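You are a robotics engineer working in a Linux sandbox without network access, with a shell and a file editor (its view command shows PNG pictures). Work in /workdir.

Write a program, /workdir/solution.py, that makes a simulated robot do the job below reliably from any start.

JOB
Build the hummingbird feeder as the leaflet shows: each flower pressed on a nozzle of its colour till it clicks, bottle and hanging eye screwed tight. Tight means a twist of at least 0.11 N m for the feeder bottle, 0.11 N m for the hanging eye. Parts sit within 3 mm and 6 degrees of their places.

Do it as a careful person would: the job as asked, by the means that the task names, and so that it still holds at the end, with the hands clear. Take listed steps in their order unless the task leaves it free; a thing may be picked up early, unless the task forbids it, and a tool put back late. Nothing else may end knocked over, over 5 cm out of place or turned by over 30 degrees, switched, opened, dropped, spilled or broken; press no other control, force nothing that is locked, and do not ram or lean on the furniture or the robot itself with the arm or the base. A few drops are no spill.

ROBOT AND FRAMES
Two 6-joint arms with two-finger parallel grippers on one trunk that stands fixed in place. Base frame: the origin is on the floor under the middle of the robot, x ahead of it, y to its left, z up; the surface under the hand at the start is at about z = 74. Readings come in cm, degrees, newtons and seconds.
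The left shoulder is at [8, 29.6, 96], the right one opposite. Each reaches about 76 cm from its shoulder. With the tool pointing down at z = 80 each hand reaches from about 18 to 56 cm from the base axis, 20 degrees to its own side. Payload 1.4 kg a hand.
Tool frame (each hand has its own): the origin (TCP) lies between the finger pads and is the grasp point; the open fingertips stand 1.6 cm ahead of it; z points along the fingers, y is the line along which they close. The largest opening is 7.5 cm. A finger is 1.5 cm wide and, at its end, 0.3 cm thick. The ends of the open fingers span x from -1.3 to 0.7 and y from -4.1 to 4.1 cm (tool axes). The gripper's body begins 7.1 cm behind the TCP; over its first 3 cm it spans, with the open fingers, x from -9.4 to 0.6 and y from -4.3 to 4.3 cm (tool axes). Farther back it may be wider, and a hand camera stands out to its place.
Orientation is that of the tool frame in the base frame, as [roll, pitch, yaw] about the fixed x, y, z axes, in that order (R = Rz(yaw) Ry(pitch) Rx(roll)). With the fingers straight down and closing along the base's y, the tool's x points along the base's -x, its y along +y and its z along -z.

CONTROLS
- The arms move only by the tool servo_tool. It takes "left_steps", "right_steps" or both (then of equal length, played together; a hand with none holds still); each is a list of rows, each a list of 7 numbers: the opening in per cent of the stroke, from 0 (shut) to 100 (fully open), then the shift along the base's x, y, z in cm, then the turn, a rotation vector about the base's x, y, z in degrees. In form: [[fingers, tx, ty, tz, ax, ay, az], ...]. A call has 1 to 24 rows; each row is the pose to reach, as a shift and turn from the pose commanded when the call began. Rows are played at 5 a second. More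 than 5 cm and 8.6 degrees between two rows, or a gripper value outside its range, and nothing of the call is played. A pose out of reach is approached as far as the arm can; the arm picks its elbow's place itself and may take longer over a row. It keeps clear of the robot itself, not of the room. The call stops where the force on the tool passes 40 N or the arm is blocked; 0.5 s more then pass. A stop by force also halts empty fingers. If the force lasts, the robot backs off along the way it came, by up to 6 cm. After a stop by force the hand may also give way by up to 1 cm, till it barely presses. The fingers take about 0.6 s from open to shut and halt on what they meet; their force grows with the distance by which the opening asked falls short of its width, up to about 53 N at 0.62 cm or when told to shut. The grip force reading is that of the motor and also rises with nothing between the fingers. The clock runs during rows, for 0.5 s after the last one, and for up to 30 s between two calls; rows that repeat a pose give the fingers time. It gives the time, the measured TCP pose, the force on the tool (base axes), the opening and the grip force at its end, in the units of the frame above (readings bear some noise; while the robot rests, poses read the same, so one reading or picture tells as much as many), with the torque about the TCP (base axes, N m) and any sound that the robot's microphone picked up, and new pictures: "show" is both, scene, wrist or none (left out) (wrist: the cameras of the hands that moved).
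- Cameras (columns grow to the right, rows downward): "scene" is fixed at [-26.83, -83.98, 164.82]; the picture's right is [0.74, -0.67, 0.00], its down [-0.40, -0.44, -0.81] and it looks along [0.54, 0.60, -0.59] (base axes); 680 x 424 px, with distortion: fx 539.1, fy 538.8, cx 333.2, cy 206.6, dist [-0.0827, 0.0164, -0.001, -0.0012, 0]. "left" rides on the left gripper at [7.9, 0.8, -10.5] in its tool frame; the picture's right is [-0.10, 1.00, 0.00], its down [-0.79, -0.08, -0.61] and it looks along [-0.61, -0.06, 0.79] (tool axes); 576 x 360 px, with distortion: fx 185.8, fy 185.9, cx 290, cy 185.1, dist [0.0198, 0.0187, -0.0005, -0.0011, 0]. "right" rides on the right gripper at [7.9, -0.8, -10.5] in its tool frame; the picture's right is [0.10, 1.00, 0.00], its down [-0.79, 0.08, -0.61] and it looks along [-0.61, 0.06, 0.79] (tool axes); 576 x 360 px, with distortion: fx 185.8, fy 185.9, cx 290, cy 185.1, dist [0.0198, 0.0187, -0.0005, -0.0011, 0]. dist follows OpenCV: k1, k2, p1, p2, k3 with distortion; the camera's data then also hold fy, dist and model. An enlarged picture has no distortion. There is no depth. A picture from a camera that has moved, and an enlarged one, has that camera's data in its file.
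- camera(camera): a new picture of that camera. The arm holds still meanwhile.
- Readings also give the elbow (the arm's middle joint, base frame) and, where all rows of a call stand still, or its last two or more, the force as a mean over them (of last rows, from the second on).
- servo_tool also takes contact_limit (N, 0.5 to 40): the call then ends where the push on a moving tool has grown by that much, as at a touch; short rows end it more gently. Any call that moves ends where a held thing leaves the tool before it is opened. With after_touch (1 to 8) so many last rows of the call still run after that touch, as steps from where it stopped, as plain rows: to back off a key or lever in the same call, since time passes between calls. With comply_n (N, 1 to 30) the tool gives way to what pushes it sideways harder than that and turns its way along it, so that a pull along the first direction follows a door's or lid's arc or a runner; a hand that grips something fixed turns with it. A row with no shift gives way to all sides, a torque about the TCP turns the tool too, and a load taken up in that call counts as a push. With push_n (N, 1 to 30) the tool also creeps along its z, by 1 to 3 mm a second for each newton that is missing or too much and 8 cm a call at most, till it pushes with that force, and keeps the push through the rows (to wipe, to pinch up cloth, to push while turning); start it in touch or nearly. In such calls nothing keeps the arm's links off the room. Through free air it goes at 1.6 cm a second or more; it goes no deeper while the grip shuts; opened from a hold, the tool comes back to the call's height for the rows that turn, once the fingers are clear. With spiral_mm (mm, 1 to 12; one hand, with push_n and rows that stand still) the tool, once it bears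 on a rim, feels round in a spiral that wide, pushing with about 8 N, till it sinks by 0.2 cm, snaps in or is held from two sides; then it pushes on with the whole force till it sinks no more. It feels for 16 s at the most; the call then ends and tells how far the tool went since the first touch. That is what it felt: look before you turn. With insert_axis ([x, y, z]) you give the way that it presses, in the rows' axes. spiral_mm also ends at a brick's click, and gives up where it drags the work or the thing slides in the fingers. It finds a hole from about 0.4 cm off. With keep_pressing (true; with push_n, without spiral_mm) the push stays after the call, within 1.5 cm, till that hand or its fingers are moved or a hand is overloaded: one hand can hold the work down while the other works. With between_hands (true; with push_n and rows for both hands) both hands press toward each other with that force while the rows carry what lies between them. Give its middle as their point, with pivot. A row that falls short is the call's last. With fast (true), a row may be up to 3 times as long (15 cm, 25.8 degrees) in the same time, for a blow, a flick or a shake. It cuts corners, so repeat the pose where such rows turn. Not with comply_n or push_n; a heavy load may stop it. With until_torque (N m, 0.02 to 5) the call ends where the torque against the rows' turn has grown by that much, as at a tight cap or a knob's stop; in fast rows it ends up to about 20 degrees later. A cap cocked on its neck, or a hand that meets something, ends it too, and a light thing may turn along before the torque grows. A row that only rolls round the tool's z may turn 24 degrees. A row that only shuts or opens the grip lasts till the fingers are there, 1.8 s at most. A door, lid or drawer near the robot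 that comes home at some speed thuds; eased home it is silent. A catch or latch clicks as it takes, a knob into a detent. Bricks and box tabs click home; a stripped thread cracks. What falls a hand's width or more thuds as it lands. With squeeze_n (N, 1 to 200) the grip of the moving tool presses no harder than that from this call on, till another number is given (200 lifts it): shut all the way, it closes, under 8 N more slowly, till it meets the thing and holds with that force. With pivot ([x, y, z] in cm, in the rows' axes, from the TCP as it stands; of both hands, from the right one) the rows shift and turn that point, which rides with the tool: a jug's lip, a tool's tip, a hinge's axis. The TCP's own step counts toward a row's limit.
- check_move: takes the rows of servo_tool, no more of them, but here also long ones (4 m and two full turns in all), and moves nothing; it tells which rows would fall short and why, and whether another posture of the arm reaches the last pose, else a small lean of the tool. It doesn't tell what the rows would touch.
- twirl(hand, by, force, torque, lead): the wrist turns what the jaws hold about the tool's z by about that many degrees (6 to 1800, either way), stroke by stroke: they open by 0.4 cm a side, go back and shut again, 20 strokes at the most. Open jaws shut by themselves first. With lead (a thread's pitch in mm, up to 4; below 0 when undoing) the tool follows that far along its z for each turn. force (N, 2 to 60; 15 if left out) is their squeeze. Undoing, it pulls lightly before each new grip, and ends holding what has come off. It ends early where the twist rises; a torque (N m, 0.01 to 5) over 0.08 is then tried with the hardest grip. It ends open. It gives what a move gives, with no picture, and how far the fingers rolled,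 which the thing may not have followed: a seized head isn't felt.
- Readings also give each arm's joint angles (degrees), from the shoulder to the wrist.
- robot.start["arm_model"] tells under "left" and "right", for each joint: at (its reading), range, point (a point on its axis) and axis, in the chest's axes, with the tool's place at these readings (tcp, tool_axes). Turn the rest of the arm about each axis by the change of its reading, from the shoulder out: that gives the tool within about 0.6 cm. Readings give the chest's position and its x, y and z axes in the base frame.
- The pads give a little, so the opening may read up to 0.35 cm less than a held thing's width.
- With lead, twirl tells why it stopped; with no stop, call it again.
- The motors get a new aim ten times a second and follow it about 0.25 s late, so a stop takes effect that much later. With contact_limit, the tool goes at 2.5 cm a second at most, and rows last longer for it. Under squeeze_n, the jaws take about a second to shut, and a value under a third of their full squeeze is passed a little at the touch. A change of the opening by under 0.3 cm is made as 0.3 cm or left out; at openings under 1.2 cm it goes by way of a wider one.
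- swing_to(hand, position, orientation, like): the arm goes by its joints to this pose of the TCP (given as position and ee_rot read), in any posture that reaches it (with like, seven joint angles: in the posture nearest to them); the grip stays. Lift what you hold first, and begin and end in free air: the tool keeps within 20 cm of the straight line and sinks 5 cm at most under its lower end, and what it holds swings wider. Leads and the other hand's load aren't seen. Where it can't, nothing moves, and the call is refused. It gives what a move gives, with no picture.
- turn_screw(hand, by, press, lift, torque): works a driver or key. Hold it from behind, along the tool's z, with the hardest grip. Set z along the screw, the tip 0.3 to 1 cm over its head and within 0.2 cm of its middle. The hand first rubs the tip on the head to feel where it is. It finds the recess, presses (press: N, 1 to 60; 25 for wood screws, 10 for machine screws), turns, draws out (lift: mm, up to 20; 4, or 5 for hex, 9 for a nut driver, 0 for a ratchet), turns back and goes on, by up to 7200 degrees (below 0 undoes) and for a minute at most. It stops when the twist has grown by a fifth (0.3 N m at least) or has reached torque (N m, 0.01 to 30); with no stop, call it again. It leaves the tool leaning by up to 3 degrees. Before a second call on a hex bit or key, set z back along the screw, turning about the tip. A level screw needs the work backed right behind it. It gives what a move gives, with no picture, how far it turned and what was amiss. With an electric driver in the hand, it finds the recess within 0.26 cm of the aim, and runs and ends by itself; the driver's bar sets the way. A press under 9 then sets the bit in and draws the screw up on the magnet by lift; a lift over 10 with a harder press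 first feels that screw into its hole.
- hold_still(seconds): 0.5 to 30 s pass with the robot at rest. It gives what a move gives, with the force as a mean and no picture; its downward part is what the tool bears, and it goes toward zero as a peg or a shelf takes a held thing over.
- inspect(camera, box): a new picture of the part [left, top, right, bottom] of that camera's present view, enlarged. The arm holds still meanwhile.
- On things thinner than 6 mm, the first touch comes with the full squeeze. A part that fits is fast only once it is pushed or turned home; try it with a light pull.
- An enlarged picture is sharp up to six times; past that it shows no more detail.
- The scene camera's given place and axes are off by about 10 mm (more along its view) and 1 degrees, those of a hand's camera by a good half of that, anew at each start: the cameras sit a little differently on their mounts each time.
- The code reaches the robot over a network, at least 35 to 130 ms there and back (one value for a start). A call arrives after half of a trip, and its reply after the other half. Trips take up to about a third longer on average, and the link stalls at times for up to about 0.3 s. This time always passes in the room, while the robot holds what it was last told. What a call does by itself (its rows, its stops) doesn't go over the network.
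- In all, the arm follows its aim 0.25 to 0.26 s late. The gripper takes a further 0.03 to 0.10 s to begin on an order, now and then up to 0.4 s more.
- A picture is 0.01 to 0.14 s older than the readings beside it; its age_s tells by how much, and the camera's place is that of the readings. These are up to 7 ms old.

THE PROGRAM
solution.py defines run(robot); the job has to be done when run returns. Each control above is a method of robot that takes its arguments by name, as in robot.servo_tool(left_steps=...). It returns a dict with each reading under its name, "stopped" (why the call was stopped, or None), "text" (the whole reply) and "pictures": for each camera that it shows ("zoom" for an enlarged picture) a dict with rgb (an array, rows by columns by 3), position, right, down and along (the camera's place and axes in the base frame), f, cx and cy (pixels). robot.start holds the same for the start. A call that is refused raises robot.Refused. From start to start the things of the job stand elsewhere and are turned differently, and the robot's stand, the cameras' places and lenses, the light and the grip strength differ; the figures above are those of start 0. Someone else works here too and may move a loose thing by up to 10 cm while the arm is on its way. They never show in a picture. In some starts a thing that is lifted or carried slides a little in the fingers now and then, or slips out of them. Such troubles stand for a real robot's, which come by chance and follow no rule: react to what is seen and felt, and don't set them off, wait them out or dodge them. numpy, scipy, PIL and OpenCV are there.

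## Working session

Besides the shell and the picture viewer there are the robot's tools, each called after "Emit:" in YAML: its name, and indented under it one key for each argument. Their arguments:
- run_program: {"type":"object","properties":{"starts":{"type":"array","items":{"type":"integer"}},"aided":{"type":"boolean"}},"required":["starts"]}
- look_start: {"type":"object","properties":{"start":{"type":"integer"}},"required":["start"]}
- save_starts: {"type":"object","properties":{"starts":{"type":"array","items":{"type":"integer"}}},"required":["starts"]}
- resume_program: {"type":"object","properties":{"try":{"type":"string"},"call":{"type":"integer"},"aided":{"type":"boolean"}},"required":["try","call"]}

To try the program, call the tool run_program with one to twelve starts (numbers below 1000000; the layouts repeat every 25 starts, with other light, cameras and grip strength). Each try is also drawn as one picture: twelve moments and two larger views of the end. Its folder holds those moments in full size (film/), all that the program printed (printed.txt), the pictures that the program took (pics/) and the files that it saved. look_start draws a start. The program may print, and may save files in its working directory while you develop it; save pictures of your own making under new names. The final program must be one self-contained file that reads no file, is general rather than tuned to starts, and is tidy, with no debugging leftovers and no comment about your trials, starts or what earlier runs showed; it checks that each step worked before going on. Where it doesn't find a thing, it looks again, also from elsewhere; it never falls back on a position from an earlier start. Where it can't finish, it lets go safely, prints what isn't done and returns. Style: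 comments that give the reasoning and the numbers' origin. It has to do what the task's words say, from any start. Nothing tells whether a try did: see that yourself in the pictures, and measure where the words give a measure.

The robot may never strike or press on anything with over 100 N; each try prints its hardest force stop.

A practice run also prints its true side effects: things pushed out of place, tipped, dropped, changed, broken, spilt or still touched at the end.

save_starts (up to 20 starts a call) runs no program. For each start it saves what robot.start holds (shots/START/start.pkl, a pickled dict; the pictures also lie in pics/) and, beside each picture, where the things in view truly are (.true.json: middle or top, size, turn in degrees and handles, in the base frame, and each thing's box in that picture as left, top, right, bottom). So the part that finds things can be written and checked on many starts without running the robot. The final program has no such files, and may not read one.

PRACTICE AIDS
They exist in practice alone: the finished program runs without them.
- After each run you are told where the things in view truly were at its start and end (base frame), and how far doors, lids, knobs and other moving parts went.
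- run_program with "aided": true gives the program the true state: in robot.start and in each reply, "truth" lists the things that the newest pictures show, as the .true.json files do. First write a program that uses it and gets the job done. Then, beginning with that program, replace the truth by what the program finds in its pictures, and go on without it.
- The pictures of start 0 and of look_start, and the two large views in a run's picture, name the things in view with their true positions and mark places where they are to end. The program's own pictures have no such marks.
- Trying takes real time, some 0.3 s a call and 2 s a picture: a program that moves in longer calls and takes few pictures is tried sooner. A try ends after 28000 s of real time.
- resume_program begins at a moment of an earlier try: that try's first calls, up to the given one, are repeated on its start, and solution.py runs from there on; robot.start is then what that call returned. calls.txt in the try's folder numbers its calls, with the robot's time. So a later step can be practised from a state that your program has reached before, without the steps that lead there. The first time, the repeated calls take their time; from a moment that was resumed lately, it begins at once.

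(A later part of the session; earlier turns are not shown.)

Emit:
run_program:
  starts: [700,701,702,703,704,705,706,707,708,709,710,711]

```text
start 700: the program ran to its end; ended at 1161 s after 705 calls; force stops 0; side effects: none; picture: runs/067_start700/film.png
truly, at the start (base frame, cm): feeder basin middle [38.7, 4.9, 76.7], turned 156.0 degrees; feeder cover middle [63.3, 15.6, 74.9], turned -13.0 degrees; rain hood middle [45.3, -20.0, 75.7], turned -130.0 degrees; ant cup middle [36.1, -39.9, 75.0], turned -93.0 degrees; yellow feeder flower middle [45.0, 56.8, 75.0], turned -57.0 degrees; white feeder flower middle [45.2, 45.6, 75.0], turned -168.0 degrees; yellow feeder flower middle [38.6, 47.5, 75.0], turned 39.0 degrees; white feeder flower middle [44.3, 38.8, 75.0], turned -29.0 degrees; yellow feeder flower middle [58.6, 44.0, 75.0], turned 159.0 degrees; white feeder flower middle [76.9, 33.6, 75.0], turned -88.0 degrees; feeder bottle middle [64.3, -22.4, 76.8], turned 136.0 degrees; hanging eye middle [59.1, -10.8, 74.9], turned -77.0 degrees
truly, at the end (base frame, cm): feeder basin middle [30.4, -7.9, 76.7], turned 98.0 degrees; feeder cover middle [30.3, -7.9, 77.5], turned -128.0 degrees; rain hood middle [30.4, -7.9, 90.5], turned 178.0 degrees; ant cup middle [30.4, -8.0, 93.2], turned -70.0 degrees; yellow feeder flower middle [27.3, -11.8, 78.0], turned 126.0 degrees; white feeder flower middle [32.2, -12.4, 78.0], turned 144.0 degrees; yellow feeder flower middle [35.2, -8.6, 78.0], turned -160.0 degrees; white feeder flower middle [33.3, -4.0, 78.0], turned -143.0 degrees; yellow feeder flower middle [28.5, -3.4, 78.0], turned -46.0 degrees; white feeder flower middle [25.5, -7.2, 78.0], turned 107.0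 degrees; feeder bottle middle [30.4, -7.9, 86.7], turned -115.0 degrees; hanging eye middle [30.4, -7.9, 96.2], turned 169.0 degrees
The bottle is tight, at 0.18 N m.
The hanging eye is tight, at 0.21 N m.
The feeder is built.

start 701: the program ran to its end; ended at 1116 s after 686 calls; force stops 0; side effects: none; picture: runs/067_start701/film.png
truly, at the start (base frame, cm): feeder basin middle [62.2, -7.7, 76.7], turned -106.0 degrees; feeder cover middle [63.9, 15.2, 74.9], turned 158.0 degrees; rain hood middle [61.2, -27.7, 75.7], turned -99.0 degrees; ant cup middle [45.8, -34.8, 75.0], turned -55.0 degrees; yellow feeder flower middle [35.8, 11.2, 75.0], turned -41.0 degrees; white feeder flower middle [50.1, 17.3, 75.0], turned -37.0 degrees; yellow feeder flower middle [52.2, 8.2, 75.0], turned 4.0 degrees; white feeder flower middle [55.3, 32.7, 75.0], turned -81.0 degrees; yellow feeder flower middle [62.6, 35.7, 75.0], turned 91.0 degrees; white feeder flower middle [53.9, 42.4, 75.0], turned 50.0 degrees; feeder bottle middle [37.6, -3.7, 76.8], turned -157.0 degrees; hanging eye middle [45.3, -15.1, 74.9], turned 149.0 degrees
truly, at the end (base frame, cm): feeder basin middle [29.6, -7.6, 76.7], turned -116.0 degrees; feeder cover middle [29.6, -7.6, 77.5], turned 80.0 degrees; rain hood middle [29.7, -7.5, 90.5], turned -80.0 degrees; ant cup middle [29.6, -7.5, 93.2], turned -92.0 degrees; yellow feeder flower middle [30.4, -2.8, 78.0], turned -94.0 degrees; white feeder flower middle [34.2, -5.9, 78.0], turned 155.0 degrees; yellow feeder flower middle [33.3, -10.7, 78.0], turned 136.0 degrees; white feeder flower middle [28.7, -12.4, 78.0], turned -135.0 degrees; yellow feeder flower middle [25.0, -9.3, 78.0], turned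 61.0 degrees; white feeder flower middle [25.8, -4.4, 78.0], turned 19.0 degrees; feeder bottle middle [29.6, -7.6, 86.7], turned -99.0 degrees; hanging eye middle [29.6, -7.6, 96.2], turned 104.0 degrees
yellow flower 3: the yellow flower is not where it was
The bottle is tight, at 0.21 N m.
The hanging eye is tight, at 0.17 N m.
The feeder is built.

start 702: the program ran to its end; ended at 1281 s after 765 calls; force stops 0; side effects: none; picture: runs/067_start702/film.png
truly, at the start (base frame, cm): feeder basin middle [43.0, -6.8, 76.7], turned 4.0 degrees; feeder cover middle [41.7, 10.9, 74.9], turned 177.0 degrees; rain hood middle [74.2, -31.1, 75.7], turned 179.0 degrees; ant cup middle [38.2, -21.2, 75.0], turned -99.0 degrees; yellow feeder flower middle [50.8, 22.6, 75.0], turned 18.0 degrees; white feeder flower middle [68.2, 5.8, 75.0], turned -26.0 degrees; yellow feeder flower middle [54.4, 28.5, 75.0], turned -79.0 degrees; white feeder flower middle [73.0, 27.0, 75.0], turned 163.0 degrees; yellow feeder flower middle [75.5, 4.5, 75.0], turned -94.0 degrees; white feeder flower middle [42.0, 30.0, 75.0], turned -72.0 degrees; feeder bottle middle [55.7, -24.4, 76.8], turned -29.0 degrees; hanging eye middle [58.9, -5.2, 74.9], turned 68.0 degrees; table football ball middle [55.7, -38.2, 76.3], turned 45.0 degrees; small wooden dish middle [55.7, -38.7, 75.4], turned -124.0 degrees
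truly, at the end (base frame, cm): feeder basin middle [31.3, -7.8, 76.7], turned -37.0 degrees; feeder cover middle [31.3, -7.7, 77.5], turned 69.0 degrees; rain hood middle [31.2, -7.8, 90.5], turned -159.0 degrees; ant cup middle [31.3, -7.8, 93.2], turned -96.0 degrees; yellow feeder flower middle [33.0, -3.1, 78.0], turned -74.0 degrees; white feeder flower middle [28.2, -3.9, 78.0], turned -134.0 degrees; yellow feeder flower middle [34.4, -11.5, 78.0], turned -168.0 degrees; white feeder flower middle [29.5, -12.3, 78.0], turned 72.0 degrees; yellow feeder flower middle [26.4, -8.5, 78.0], turned -95.0 degrees; white feeder flower middle [36.1, -6.9, 78.0], turned 144.0 degrees; feeder bottle middle [31.3, -7.8, 86.7], turned -130.0 degrees; hanging eye middle [31.3, -7.8, 96.2], turned 2.0 degrees
The bottle is tight, at 0.21 N m.
The hanging eye is tight, at 0.24 N m.
The feeder is built.

start 703: the program ran to its end; ended at 1063 s after 654 calls; force stops 0; side effects: none; picture: runs/067_start703/film.png
truly, at the start (base frame, cm): feeder basin middle [61.8, -6.8, 76.7], turned 103.0 degrees; feeder cover middle [25.2, 13.7, 74.9], turned 97.0 degrees; rain hood middle [58.2, -29.1, 75.7], turned 145.0 degrees; ant cup middle [45.5, -15.5, 75.0], turned -95.0 degrees; yellow feeder flower middle [55.3, 17.5, 75.0], turned 125.0 degrees; white feeder flower middle [49.1, 18.7, 75.0], turned 147.0 degrees; yellow feeder flower middle [35.0, 26.9, 75.0], turned 122.0 degrees; white feeder flower middle [48.7, 29.5, 75.0], turned 0.0 degrees; yellow feeder flower middle [62.1, 24.2, 75.0], turned -54.0 degrees; white feeder flower middle [63.5, 31.5, 75.0], turned -48.0 degrees; feeder bottle middle [39.1, 1.2, 76.8], turned 7.0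 degrees; hanging eye middle [43.4, -23.2, 74.9], turned 13.0 degrees
truly, at the end (base frame, cm): feeder basin middle [31.3, -9.9, 76.7], turned 77.0 degrees; feeder cover middle [31.3, -10.0, 77.5], turned 93.0 degrees; rain hood middle [31.3, -9.9, 90.5], turned -80.0 degrees; ant cup middle [31.3, -9.9, 93.2], turned -91.0 degrees; yellow feeder flower middle [35.7, -12.2, 78.0], turned -167.0 degrees; white feeder flower middle [26.9, -7.8, 78.0], turned 15.0 degrees; yellow feeder flower middle [31.0, -5.1, 78.0], turned 34.0 degrees; white feeder flower middle [35.4, -7.3, 78.0], turned -120.0 degrees; yellow feeder flower middle [27.2, -12.6, 78.0], turned -151.0 degrees; white feeder flower middle [31.6, -14.9, 78.0], turned -11.0 degrees; feeder bottle middle [31.3, -9.9, 86.7], turned -116.0 degrees; hanging eye middle [31.3, -9.9, 96.2], turned 114.0 degrees
bottle: the bottle has left the left hand
The bottle is tight, at 0.22 N m.
The hanging eye is tight, at 0.16 N m.
The feeder is built.

start 704: the program ran to its end; ended at 1144 s after 685 calls; force stops 0; side effects: none; picture: runs/067_start704/film.png
truly, at the start (base frame, cm): feeder basin middle [51.1, -4.9, 76.7], turned -92.0 degrees; feeder cover middle [45.2, 17.5, 74.9], turned -79.0 degrees; rain hood middle [53.6, -23.8, 75.7], turned 177.0 degrees; ant cup middle [30.3, -45.2, 75.0], turned 130.0 degrees; yellow feeder flower middle [38.7, 4.5, 75.0], turned 105.0 degrees; white feeder flower middle [54.0, 43.7, 75.0], turned -56.0 degrees; yellow feeder flower middle [68.9, 37.1, 75.0], turned 170.0 degrees; white feeder flower middle [63.4, 7.7, 75.0], turned -9.0 degrees; yellow feeder flower middle [56.6, 26.1, 75.0], turned -1.0 degrees; white feeder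 flower middle [62.2, 13.0, 75.0], turned 3.0 degrees; feeder bottle middle [30.0, -3.3, 76.8], turned -94.0 degrees; hanging eye middle [44.1, -45.9, 74.9], turned 167.0 degrees
truly, at the end (base frame, cm): feeder basin middle [32.0, -7.6, 76.7], turned 136.0 degrees; feeder cover middle [32.0, -7.6, 77.5], turned -131.0 degrees; rain hood middle [32.0, -7.6, 90.5], turned -174.0 degrees; ant cup middle [32.0, -7.6, 93.2], turned 109.0 degrees; yellow feeder flower middle [30.4, -3.0, 78.0], turned 49.0 degrees; white feeder flower middle [35.2, -3.9, 78.0], turned -175.0 degrees; yellow feeder flower middle [28.8, -11.3, 78.0], turned 72.0 degrees; white feeder flower middle [33.6, -12.2, 78.0], turned -104.0 degrees; yellow feeder flower middle [36.8, -8.5, 78.0], turned 63.0 degrees; white feeder flower middle [27.2, -6.7, 78.0], turned -114.0 degrees; feeder bottle middle [32.0, -7.6, 86.7], turned -103.0 degrees; hanging eye middle [32.0, -7.6, 96.2], turned 97.0 degrees
cover: the cover is not where it was
The bottle is tight, at 0.23 N m.
The hanging eye is tight, at 0.17 N m.
The feeder is built.

start 705: the program ran to its end; ended at 1141 s after 713 calls; force stops 0; side effects: none; picture: runs/067_start705/film.png
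truly, at the start (base frame, cm): feeder basin middle [61.2, -4.2, 76.7], turned 86.0 degrees; feeder cover middle [53.9, 34.1, 74.9], turned 80.0 degrees; rain hood middle [59.6, -23.8, 75.7], turned -88.0 degrees; ant cup middle [30.5, -40.2, 75.0], turned -118.0 degrees; yellow feeder flower middle [35.4, 11.4, 75.0], turned -21.0 degrees; white feeder flower middle [29.3, 40.2, 75.0], turned -134.0 degrees; yellow feeder flower middle [37.5, 34.5, 75.0], turned 133.0 degrees; white feeder flower middle [49.5, 52.0, 75.0], turned -120.0 degrees; yellow feeder flower middle [48.8, 21.1, 75.0], turned -90.0 degrees; white feeder flower middle [64.2, 17.9, 75.0], turned -41.0 degrees; feeder bottle middle [43.0, 7.3, 76.8], turned 145.0 degrees; hanging eye middle [45.3, -11.4, 74.9], turned 129.0 degrees; table football ball middle [54.6, -37.1, 76.3], turned 80.0 degrees; small wooden dish middle [54.9, -37.5, 75.4], turned -88.0 degrees
truly, at the end (base frame, cm): feeder basin middle [30.2, -8.0, 76.7], turned 65.0 degrees; feeder cover middle [30.2, -8.0, 77.5], turned -59.0 degrees; rain hood middle [30.2, -8.0, 90.5], turned 82.0 degrees; ant cup middle [30.2, -8.0, 93.2], turned -46.0 degrees; yellow feeder flower middle [32.6, -3.7, 78.0], turned -113.0 degrees; white feeder flower middle [35.1, -7.9, 78.0], turned 145.0 degrees; yellow feeder flower middle [25.3, -8.1, 78.0], turned -58.0 degrees; white feeder flower middle [27.9, -12.3, 78.0], turned 125.0 degrees; yellow feeder flower middle [32.8, -12.2, 78.0], turned -163.0 degrees; white feeder flower middle [27.7, -3.8, 78.0], turned -143.0 degrees; feeder bottle middle [30.2, -8.0, 86.7], turned -63.0 degrees; hanging eye middle [30.2, -8.0, 96.2], turned 99.0 degrees
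yellow flower 1: the yellow flower is not where it was
bottle: the bottle is not where it was
The bottle is tight, at 0.21 N m.
The hanging eye is tight, at 0.20 N m.
The feeder is built.

start 706: the program ran to its end; ended at 1044 s after 632 calls; force stops 0; side effects: none; picture: runs/067_start706/film.png
truly, at the start (base frame, cm): feeder basin middle [44.9, -8.2, 76.7], turned 62.0 degrees; feeder cover middle [60.9, 18.3, 74.9], turned 101.0 degrees; rain hood middle [61.2, -33.7, 75.7], turned -153.0 degrees; ant cup middle [48.8, -40.1, 75.0], turned 78.0 degrees; yellow feeder flower middle [66.7, 30.2, 75.0], turned 81.0 degrees; white feeder flower middle [49.5, 31.7, 75.0], turned 103.0 degrees; yellow feeder flower middle [49.4, 15.8, 75.0], turned 14.0 degrees; white feeder flower middle [30.6, 37.4, 75.0], turned 125.0 degrees; yellow feeder flower middle [47.5, 24.7, 75.0], turned 106.0 degrees; white feeder flower middle [56.4, 47.7, 75.0], turned -52.0 degrees; feeder bottle middle [39.7, -38.9, 76.8], turned -16.0 degrees; hanging eye middle [45.1, -23.8, 74.9], turned 4.0 degrees
truly, at the end (base frame, cm): feeder basin middle [30.8, -8.7, 76.7], turned 29.0 degrees; feeder cover middle [30.8, -8.6, 77.5], turned 17.0 degrees; rain hood middle [30.8, -8.6, 90.5], turned -131.0 degrees; ant cup middle [30.8, -8.6, 93.2], turned 40.0 degrees; yellow feeder flower middle [27.2, -5.3, 78.0], turned 7.0 degrees; white feeder flower middle [26.1, -10.0, 78.0], turned -13.0 degrees; yellow feeder flower middle [29.6, -13.4, 78.0], turned -65.0 degrees; white feeder flower middle [31.9, -3.9, 78.0], turned -24.0 degrees; yellow feeder flower middle [35.4, -7.2, 78.0], turned -24.0 degrees; white feeder flower middle [34.3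, -12.0, 78.0], turned -158.0 degrees; feeder bottle middle [30.8, -8.7, 86.7], turned -34.0 degrees; hanging eye middle [30.8, -8.7, 96.2], turned 113.0 degrees
The bottle is tight, at 0.21 N m.
The hanging eye is tight, at 0.21 N m.
The feeder is built.

start 707: the program ran to its end; ended at 1223 s after 764 calls; force stops 1, the hardest at 40 N; side effects: none; picture: runs/067_start707/film.png
truly, at the start (base frame, cm): feeder basin middle [46.3, -11.7, 76.7], turned 175.0 degrees; feeder cover middle [39.0, 10.6, 74.9], turned -145.0 degrees; rain hood middle [68.1, -31.3, 75.7], turned 6.0 degrees; ant cup middle [52.1, -49.5, 75.0], turned 6.0 degrees; yellow feeder flower middle [58.2, 17.6, 75.0], turned 16.0 degrees; white feeder flower middle [53.0, 4.3, 75.0], turned -59.0 degrees; yellow feeder flower middle [66.0, -3.7, 75.0], turned 115.0 degrees; white feeder flower middle [50.4, 25.5, 75.0], turned 174.0 degrees; yellow feeder flower middle [71.7, 1.5, 75.0], turned 171.0 degrees; white feeder flower middle [49.1, 33.1, 75.0], turned -163.0 degrees; feeder bottle middle [45.6, -37.8, 76.8], turned -160.0 degrees; hanging eye middle [65.6, -20.0, 74.9], turned -110.0 degrees
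truly, at the end (base frame, cm): feeder basin middle [30.8, -8.5, 76.7], turned 154.0 degrees; feeder cover middle [30.8, -8.5, 77.5], turned 176.0 degrees; rain hood middle [30.9, -8.5, 90.5], turned 27.0 degrees; ant cup middle [30.8, -8.5, 93.2], turned 52.0 degrees; yellow feeder flower middle [33.6, -4.4, 78.0], turned 23.0 degrees; white feeder flower middle [28.1, -12.5, 78.0], turned -120.0 degrees; yellow feeder flower middle [25.9, -8.1, 78.0], turned 126.0 degrees; white feeder flower middle [35.7, -8.8, 78.0], turned 137.0 degrees; yellow feeder flower middle [32.9, -12.9, 78.0], turned 118.0 degrees; white feeder flower middle [28.7, -4.1, 78.0], turned 87.0 degrees; feeder bottle middle [30.8, -8.5, 86.7], turned 109.0 degrees; hanging eye middle [30.8, -8.5, 96.2], turned 179.0 degrees
yellow flower 2: the yellow flower is not where it was
yellow flower 3: the left hand was stopped: stopped in row 1 (left hand): the force on the tool passed its limit at 40 N (the readings are from after the stop); the commanded pose is now the measured one
The bottle is tight, at 0.19 N m.
The hanging eye is tight, at 0.21 N m.
The feeder is built.

start 708: the program ran to its end; ended at 1023 s after 639 calls; force stops 0; side effects: none; picture: runs/067_start708/film.png
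truly, at the start (base frame, cm): feeder basin middle [60.8, -3.9, 76.7], turned -176.0 degrees; feeder cover middle [54.4, 16.6, 74.9], turned 69.0 degrees; rain hood middle [58.7, -23.7, 75.7], turned -90.0 degrees; ant cup middle [29.8, -33.6, 75.0], turned 44.0 degrees; yellow feeder flower middle [68.9, 8.9, 75.0], turned -8.0 degrees; white feeder flower middle [32.4, 31.2, 75.0], turned 135.0 degrees; yellow feeder flower middle [23.6, 31.1, 75.0], turned 162.0 degrees; white feeder flower middle [48.1, 47.3, 75.0], turned -146.0 degrees; yellow feeder flower middle [41.8, 5.3, 75.0], turned 110.0 degrees; white feeder flower middle [52.1, 38.1, 75.0], turned 31.0 degrees; feeder bottle middle [41.9, -7.1, 76.8], turned -52.0 degrees; hanging eye middle [39.6, -45.7, 74.9], turned -89.0 degrees; table football ball middle [50.7, -43.8, 76.3], turned 100.0 degrees; small wooden dish middle [51.1, -44.0, 75.4], turned -68.0 degrees
truly, at the end (base frame, cm): feeder basin middle [31.8, -8.1, 76.7], turned 171.0 degrees; feeder cover middle [31.8, -8.0, 77.5], turned 47.0 degrees; rain hood middle [31.8, -8.0, 90.5], turned 145.0 degrees; ant cup middle [31.9, -8.0, 93.2], turned -30.0 degrees; yellow feeder flower middle [33.2, -12.7, 78.0], turned -95.0 degrees; white feeder flower middle [30.4, -3.3, 78.0], turned 46.0 degrees; yellow feeder flower middle [35.1, -4.4, 78.0], turned 8.0 degrees; white feeder flower middle [36.6, -9.1, 78.0], turned 128.0 degrees; yellow feeder flower middle [27.0, -6.9, 78.0], turned 148.0 degrees; white feeder flower middle [28.4, -11.6, 78.0], turned -65.0 degrees; feeder bottle middle [31.8, -8.1, 86.7], turned -3.0 degrees; hanging eye middle [31.8, -8.1, 96.2], turned 175.0 degrees
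The bottle is tight, at 0.19 N m.
The hanging eye is tight, at 0.19 N m.
The feeder is built.

start 709: the program ran to its end; ended at 1166 s after 714 calls; force stops 1, the hardest at 40 N; side effects: none; picture: runs/067_start709/film.png
truly, at the start (base frame, cm): feeder basin middle [47.9, -17.1, 76.7], turned -90.0 degrees; feeder cover middle [37.9, 2.7, 74.9], turned -100.0 degrees; rain hood middle [61.1, -41.6, 75.7], turned -99.0 degrees; ant cup middle [32.1, -23.2, 75.0], turned -47.0 degrees; yellow feeder flower middle [43.5, 21.8, 75.0], turned -154.0 degrees; white feeder flower middle [41.2, 32.2, 75.0], turned -60.0 degrees; yellow feeder flower middle [53.3, 7.1, 75.0], turned -143.0 degrees; white feeder flower middle [65.8, 10.7, 75.0], turned -33.0 degrees; yellow feeder flower middle [64.2, -6.6, 75.0], turned 110.0 degrees; white feeder flower middle [59.7, 24.6, 75.0], turned 33.0 degrees; feeder bottle middle [44.2, -30.4, 76.8], turned 50.0 degrees; hanging eye middle [35.2, -45.2, 74.9], turned -10.0 degrees; table football ball middle [44.5, -46.5, 76.3], turned 80.0 degrees; small wooden dish middle [44.8, -46.9, 75.4], turned -89.0 degrees; folded yellow t-shirt middle [42.5, 77.5, 77.1], turned -89.0 degrees; folded yellow t-shirt middle [43.5, 77.9, 75.0], turned -91.0 degrees
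truly, at the end (base frame, cm): feeder basin middle [31.0, -7.0, 76.7], turned -115.0 degrees; feeder cover middle [31.0, -6.9, 77.5], turned 156.0 degrees; rain hood middle [31.0, -7.0, 90.5], turned -60.0 degrees; ant cup middle [31.0, -7.0, 93.2], turned -39.0 degrees; yellow feeder flower middle [34.9, -4.0, 78.0], turned 97.0 degrees; white feeder flower middle [30.5, -2.0, 78.0], turned -180.0 degrees; yellow feeder flower middle [26.5, -4.9, 78.0], turned -39.0 degrees; white feeder flower middle [35.5, -8.9, 78.0], turned -58.0 degrees; yellow feeder flower middle [31.5, -11.8, 78.0], turned 36.0 degrees; white feeder flower middle [27.0, -9.8, 78.0], turned -66.0 degrees; feeder bottle middle [31.0, -7.0, 86.7], turned 36.0 degrees; hanging eye middle [31.0, -7.0, 96.2], turned 104.0 degrees
bottle: the bottle is not where it was
bottle: the right hand was stopped: stopped in row 1 (right hand): the force on the tool passed its limit at 40 N (the readings are from after the stop); the commanded pose is now the measured one
The bottle is tight, at 0.16 N m.
The hanging eye is tight, at 0.18 N m.
The feeder is built.

start 710: the program ran to its end; ended at 1073 s after 643 calls; force stops 0; side effects: none; picture: runs/067_start710/film.png
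truly, at the start (base frame, cm): feeder basin middle [34.2, 1.1, 76.7], turned -49.0 degrees; feeder cover middle [63.6, 5.3, 74.9], turned 80.0 degrees; rain hood middle [63.2, -15.2, 75.7], turned -91.0 degrees; ant cup middle [42.8, -22.2, 75.0], turned -12.0 degrees; yellow feeder flower middle [58.8, 18.0, 75.0], turned -136.0 degrees; white feeder flower middle [32.9, 17.4, 75.0], turned -37.0 degrees; yellow feeder flower middle [56.0, 31.7, 75.0], turned 20.0 degrees; white feeder flower middle [28.5, 37.0, 75.0], turned 98.0 degrees; yellow feeder flower middle [50.8, 41.0, 75.0], turned -179.0 degrees; white feeder flower middle [67.6, 35.3, 75.0], turned 25.0 degrees; feeder bottle middle [38.5, -34.3, 76.8], turned 39.0 degrees; hanging eye middle [51.7, -10.0, 74.9], turned -126.0 degrees; table football ball middle [63.6, -29.8, 76.3], turned 59.0 degrees; small wooden dish middle [63.8, -30.2, 75.4], turned -109.0 degrees
truly, at the end (base frame, cm): feeder basin middle [30.7, -8.2, 76.7], turned -100.0 degrees; feeder cover middle [30.7, -8.2, 77.5], turned -3.0 degrees; rain hood middle [30.7, -8.1, 90.5], turned -77.0 degrees; ant cup middle [30.6, -8.1, 93.2], turned -68.0 degrees; white feeder flower middle [32.9, -12.5, 78.0], turned -138.0 degrees; yellow feeder flower middle [28.0, -12.2, 78.0], turned -76.0 degrees; white feeder flower middle [33.4, -4.1, 78.0], turned -64.0 degrees; yellow feeder flower middle [35.6, -8.4, 78.0], turned 18.0 degrees; white feeder flower middle [25.8, -7.9, 78.0], turned -116.0 degrees; feeder bottle middle [30.7, -8.2, 86.7], turned -45.0 degrees; hanging eye middle [30.7, -8.2, 96.2], turned -67.0 degrees
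The bottle is tight, at 0.24 N m.
The hanging eye is tight, at 0.23 N m.
The feeder is built.

start 711: the program ran to its end; ended at 1078 s after 685 calls; force stops 0; side effects: none; picture: runs/067_start711/film.png
truly, at the start (base frame, cm): feeder basin middle [38.1, -2.0, 76.7], turned 98.0 degrees; feeder cover middle [59.1, -5.6, 74.9], turned -139.0 degrees; rain hood middle [69.1, -41.7, 75.7], turned 175.0 degrees; ant cup middle [51.8, -40.9, 75.0], turned -108.0 degrees; yellow feeder flower middle [48.9, 29.3, 75.0], turned 145.0 degrees; white feeder flower middle [37.8, 34.1, 75.0], turned -48.0 degrees; yellow feeder flower middle [61.3, 18.8, 75.0], turned 61.0 degrees; white feeder flower middle [58.1, 25.1, 75.0], turned -34.0 degrees; yellow feeder flower middle [41.6, 18.7, 75.0], turned -102.0 degrees; white feeder flower middle [60.3, 9.6, 75.0], turned 97.0 degrees; feeder bottle middle [48.7, -25.6, 76.8], turned 10.0 degrees; hanging eye middle [42.7, -16.6, 74.9], turned -151.0 degrees
truly, at the end (base frame, cm): feeder basin middle [29.8, -7.9, 76.7], turned 30.0 degrees; feeder cover middle [29.8, -7.8, 77.5], turned -70.0 degrees; rain hood middle [29.9, -7.9, 90.5], turned -155.0 degrees; ant cup middle [29.9, -7.9, 93.2], turned -116.0 degrees; yellow feeder flower middle [31.5, -12.4, 78.0], turned 101.0 degrees; white feeder flower middle [34.6, -8.7, 78.0], turned -125.0 degrees; yellow feeder flower middle [25.0, -7.0, 78.0], turned -68.0 degrees; white feeder flower middle [28.2, -3.2, 78.0], turned 66.0 degrees; yellow feeder flower middle [33.0, -4.1, 78.0], turned 163.0 degrees; white feeder flower middle [26.7, -11.6, 78.0], turned 10.0 degrees; feeder bottle middle [29.8, -7.9, 86.7], turned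 23.0 degrees; hanging eye middle [29.8, -7.9, 96.2], turned 18.0 degrees
The bottle is tight, at 0.19 N m.
The hanging eye is tight, at 0.22 N m.
The feeder is built.
```

```bash
cd /workdir; cmp solution.py dev/final_067.py && cat src/*.py | cmp - solution.py && echo same; ls runs | tail -14; ls runs/067_start707; head -3 runs/067_start707/calls.txt; cat runs/067_start707/printed.txt | cut -c1-200
```

```text
same
066_start613
066_start615
067_start700
067_start701
067_start702
067_start703
067_start704
067_start705
067_start706
067_start707
067_start708
067_start709
067_start710
067_start711
calls.txt
film
film.png
pics
printed.txt
solution.py
1 3.8 s servo_tool
2 8.1 s servo_tool
3 8.1 s inspect
yellow flower 2: the yellow flower is not where it was
yellow flower 3: the left hand was stopped: stopped in row 1 (left hand): the force on the tool passed its limit at 40 N (the readings are from after the stop); the commanded pose is now the measured 
The bottle is tight, at 0.19 N m.
The hanging eye is tight, at 0.21 N m.
The feeder is built.
```

```bash
cd /workdir; python3 - <<'E'
import numpy as np
# true end places as given by the run: start, cover (x, y, yaw), yellow flowers, white flowers
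D={700:((30.3,-7.9,-128),[(27.3,-11.8),(35.2,-8.6),(28.5,-3.4)],[(32.2,-12.4),(33.3,-4.0),(25.5,-7.2)]),
701:((29.6,-7.6,80),[(30.4,-2.8),(33.3,-10.7),(25.0,-9.3)],[(34.2,-5.9),(28.7,-12.4),(25.8,-4.4)]),
702:((31.3,-7.7,69),[(33.0,-3.1),(34.4,-11.5),(26.4,-8.5)],[(28.2,-3.9),(29.5,-12.3),(36.1,-6.9)]),
703:((31.3,-10.0,93),[(35.7,-12.2),(31.0,-5.1),(27.2,-12.6)],[(26.9,-7.8),(35.4,-7.3),(31.6,-14.9)]),
704:((32.0,-7.6,-131),[(30.4,-3.0),(28.8,-11.3),(36.8,-8.5)],[(35.2,-3.9),(33.6,-12.2),(27.2,-6.7)]),
705:((30.2,-8.0,-59),[(32.6,-3.7),(25.3,-8.1),(32.8,-12.2)],[(35.1,-7.9),(27.9,-12.3),(27.7,-3.8)]),
706:((30.8,-8.6,17),[(27.2,-5.3),(29.6,-13.4),(35.4,-7.2)],[(26.1,-10.0),(31.9,-3.9),(34.3,-12.0)]),
707:((30.8,-8.5,176),[(33.6,-4.4),(25.9,-8.1),(32.9,-12.9)],[(28.1,-12.5),(35.7,-8.8),(28.7,-4.1)]),
708:((31.8,-8.0,47),[(33.2,-12.7),(35.1,-4.4),(27.0,-6.9)],[(30.4,-3.3),(36.6,-9.1),(28.4,-11.6)]),
709:((31.0,-6.9,156),[(34.9,-4.0),(26.5,-4.9),(31.5,-11.8)],[(30.5,-2.0),(35.5,-8.9),(27.0,-9.8)]),
710:((30.7,-8.2,-3),[(28.0,-12.2),(35.6,-8.4)],[(32.9,-12.5),(33.4,-4.1),(25.8,-7.9)]),
711:((29.8,-7.8,-70),[(31.5,-12.4),(25.0,-7.0),(33.0,-4.1)],[(34.6,-8.7),(28.2,-3.2),(26.7,-11.6)])}
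for s,((x,y,a),Y,W) in D.items():
    f=lambda P,o:[round(((np.degrees(np.arctan2(q-y,p-x))-a-o+60)%120-60)) for p,q in P]
    print(s,'yellow off nozzle (deg)',f(Y,0),'white',f(W,60))
E
```

```text
700 yellow off nozzle (deg) [0, 0, 0] white [1, 0, 0]
701 yellow off nozzle (deg) [1, 0, 0] white [0, -1, 0]
702 yellow off nozzle (deg) [1, 0, 0] white [0, 0, 0]
703 yellow off nozzle (deg) [0, 1, -1] white [0, 0, 1]
704 yellow off nozzle (deg) [0, 0, 0] white [0, 0, 0]
705 yellow off nozzle (deg) [0, 0, 1] white [0, 1, 0]
706 yellow off nozzle (deg) [0, -1, 0] white [0, 0, -1]
707 yellow off nozzle (deg) [0, -1, 0] white [0, 0, 0]
708 yellow off nozzle (deg) [0, 0, 0] white [0, 0, 0]
709 yellow off nozzle (deg) [1, 0, 0] white [0, 0, 0]
710 yellow off nozzle (deg) [-1, 1] white [0, 0, -1]
711 yellow off nozzle (deg) [0, 1, -1] white [-1, -1, 1]
```

View /workdir/runs/067_start710/film.png

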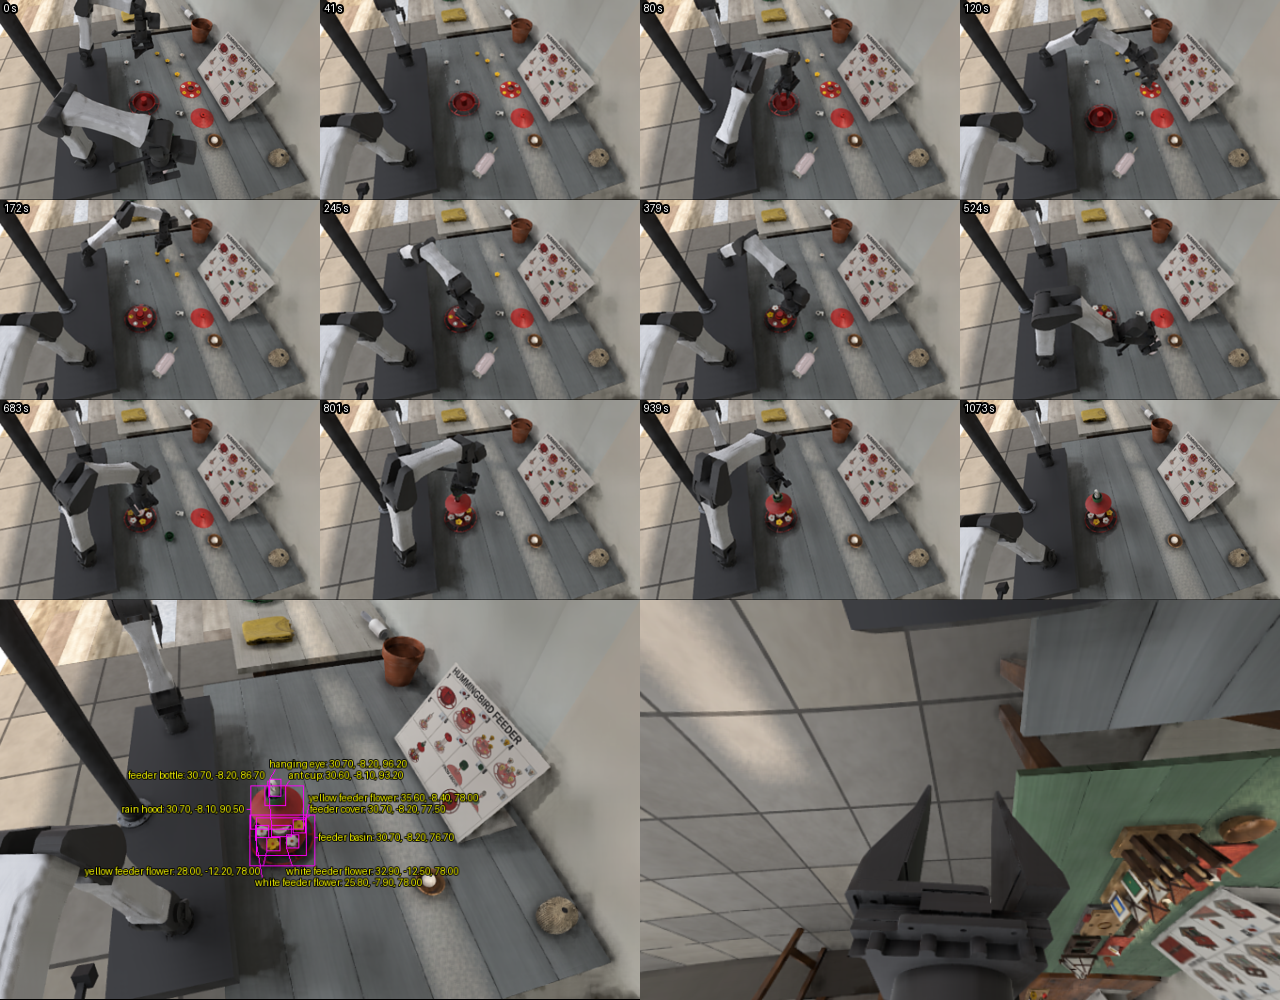

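```bash
cd /workdir; for s in 707 709; do echo $s; grep -v "servo_tool$\|inspect$\|camera$" runs/067_start$s/calls.txt | head; done; cat dev/sh.py; cat dev/pp; ls runs/067_start707/pics | head -8; cat runs/067_start707/pics/$(ls runs/067_start707/pics | grep json | sed -n 20p)
```

```text
707
709
from PIL import Image,ImageDraw
import glob,sys
def sheet(run,n0,n1,out,cols=5,w=330,maxn=30):
    calls=[(int(l.split()[0]),float(l.split()[1]),l.split()[-1]) for l in open(f'/workdir/runs/{run}/calls.txt') if l.split()[-1] in('inspect','camera')]
    fs=[f for f in sorted(glob.glob(f'/workdir/runs/{run}/pics/*.png'),key=lambda f:int(f.split('/')[-1].split('_')[0])) if '/000_' not in f]
    sel=[(c,fs[i-len(calls)]) for i,c in enumerate(calls) if n0<=c[0]<=n1]
    print(run,len(sel))
    sel=[sel[int(k*len(sel)/min(maxn,len(sel)))] for k in range(min(maxn,len(sel)))]
    h=w*5//8; W=Image.new('RGB',(w*cols,h*((len(sel)+cols-1)//cols)))
    for i,(c,f) in enumerate(sel):
        im=Image.open(f).convert('RGB').resize((w,h),Image.LANCZOS); ImageDraw.Draw(im).text((3,3),f'{c[0]} {c[1]:.0f}s',fill=(255,255,0)); W.paste(im,(w*(i%cols),h*(i//cols)))
    W.save(out)
if __name__=='__main__': sheet(sys.argv[1],int(sys.argv[2]),int(sys.argv[3]),'/workdir/pics/'+sys.argv[4],*map(int,sys.argv[5:]))
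#!/usr/bin/env python3
# raw pictures: pp cols width run:call,call ... -> pics/a.png
import sys,glob
from PIL import Image,ImageDraw
cols,w=int(sys.argv[1]),int(sys.argv[2]); ims=[]
for a in sys.argv[3:]:
    run,ns=a.split(':')
    calls=[int(l.split()[0]) for l in open(f'/workdir/runs/{run}/calls.txt') if l.split()[-1] in('inspect','camera')]
    fs=[f for f in sorted(glob.glob(f'/workdir/runs/{run}/pics/*.png'),key=lambda f:int(f.split('/')[-1].split('_')[0])) if '/000_' not in f]
    for n in ns.split(','):
        n=int(n); n=calls[n] if n<0 else n
        im=Image.open(fs[calls.index(n)-len(calls)]).convert('RGB'); im=im.resize((w,w*5//8),Image.LANCZOS); ImageDraw.Draw(im).text((3,3),f'{run} {n}',fill=(255,255,0)); ims.append(im)
h=w*5//8; W=Image.new('RGB',(w*cols,h*((len(ims)+cols-1)//cols)))
for i,im in enumerate(ims): W.paste(im,(w*(i%cols),h*(i//cols)))
W.save('/workdir/pics/a.png')
000_left.json
000_left.png
000_right.json
000_right.png
000_scene.json
000_scene.png
004_zoom.json
004_zoom.png
{"position": [40.23, -16.68, 93.66], "right": [-0.6372, 0.7707, -0.0046], "down": [0.6226, 0.5182, 0.5863], "along": [0.4543, 0.3708, -0.8101], "f": 304.8, "cx": 292.9, "cy": 292.9, "age_s": 0.036}
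```

```bash
cd /workdir; awk '$2>560 && $2<620 && $4!="servo_tool"{printf "%s ",$1}' runs/067_start710/calls.txt; echo; python3 dev/sh.py 067_start710 330 385 b.png 4 320 12; python3 dev/sh.py 067_start707 150 290 a.png 6 220 36
```

```text
343 344 345 348 349 350 352 353 354 358 359 364 365 366 367 369 
067_start710 21
067_start707 43
```

View /workdir/pics/b.png

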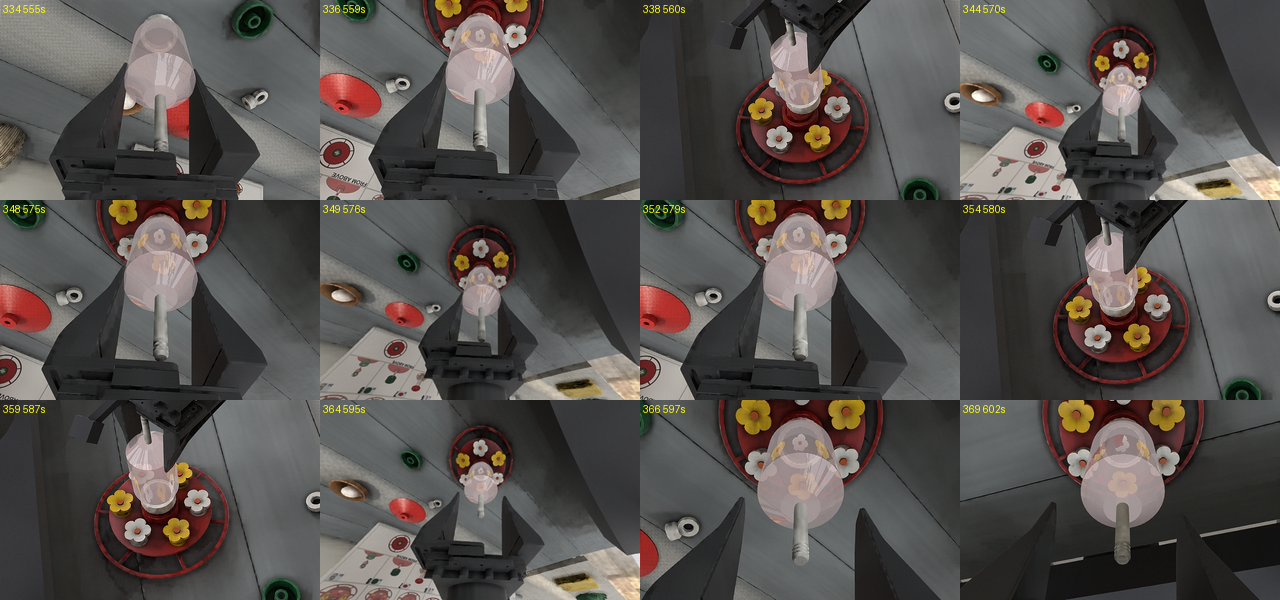

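View /workdir/pics/a.png

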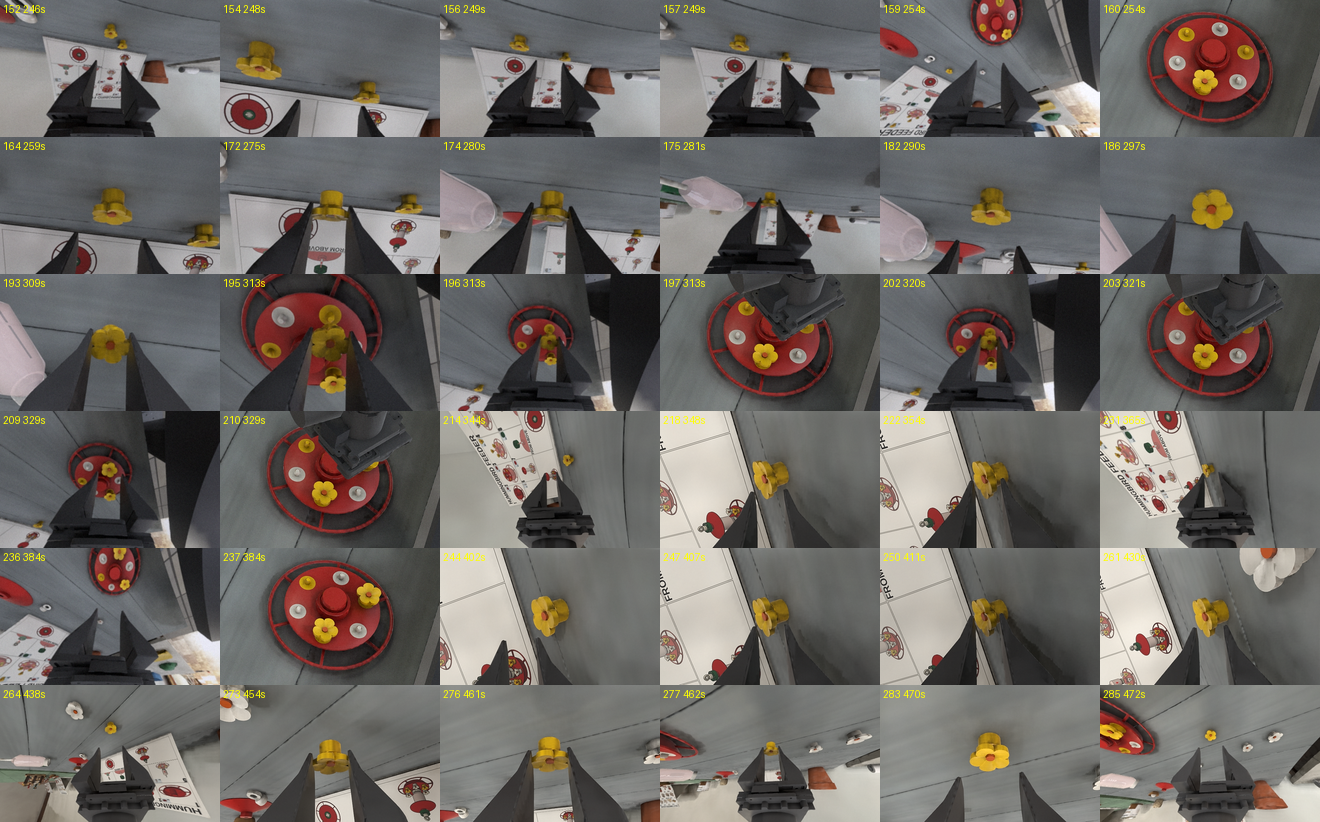

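```bash
cd /workdir; python3 dev/sh.py 067_start709 395 520 a.png 6 220 36; awk '$1>=400 && $1<=515{printf "%s:%.1f%s ",$1,$2-t,($4=="servo_tool"?"":"p")} {t=$2}' runs/067_start709/calls.txt
```

```text
067_start709 25
400:0.1p 401:2.0 402:2.2 403:2.1 404:2.2 405:1.9 406:1.4 407:3.2 408:3.2 409:3.1 410:0.7 411:1.0 412:1.3 413:1.0 414:1.4 415:1.5 416:0.1p 417:5.6 418:1.0 419:0.0p 420:2.0 421:2.2 422:2.2 423:2.1 424:0.1p 425:2.2 426:2.2 427:2.2 428:1.2 429:3.2 430:2.9 431:3.0 432:3.2 433:1.9 434:1.0 435:0.9 436:1.2 437:1.4 438:3.1 439:0.1p 440:2.3 441:2.2 442:1.5 443:1.8 444:1.4 445:3.1 446:3.2 447:3.1 448:3.0 449:2.2 450:0.9 451:1.4 452:1.4 453:3.1 454:0.1p 455:2.3 456:2.2 457:1.5 458:1.8 459:1.2 460:3.1 461:3.0 462:3.1 463:3.0 464:2.0 465:0.9 466:1.4 467:1.4 468:3.1 469:0.0p 470:2.4 471:2.1 472:2.2 473:1.5 474:2.3 475:1.4 476:3.1 477:3.2 478:1.6 479:1.5 480:1.6 481:1.5 482:1.6 483:1.3 484:1.2 485:1.2 486:1.1 487:1.4 488:1.7 489:0.1p 490:0.0p 491:0.3p 492:0.1p 493:4.5 494:0.1p 495:1.2 496:0.0p 497:2.2 498:2.2 499:0.0p 500:2.2 501:2.2 502:1.8 503:1.5 504:0.1p 505:5.4 506:0.1p 507:0.2p 508:0.0p 509:2.5 510:2.2 511:0.0p 512:0.2p 513:0.0p 514:2.5 515:2.2 
```

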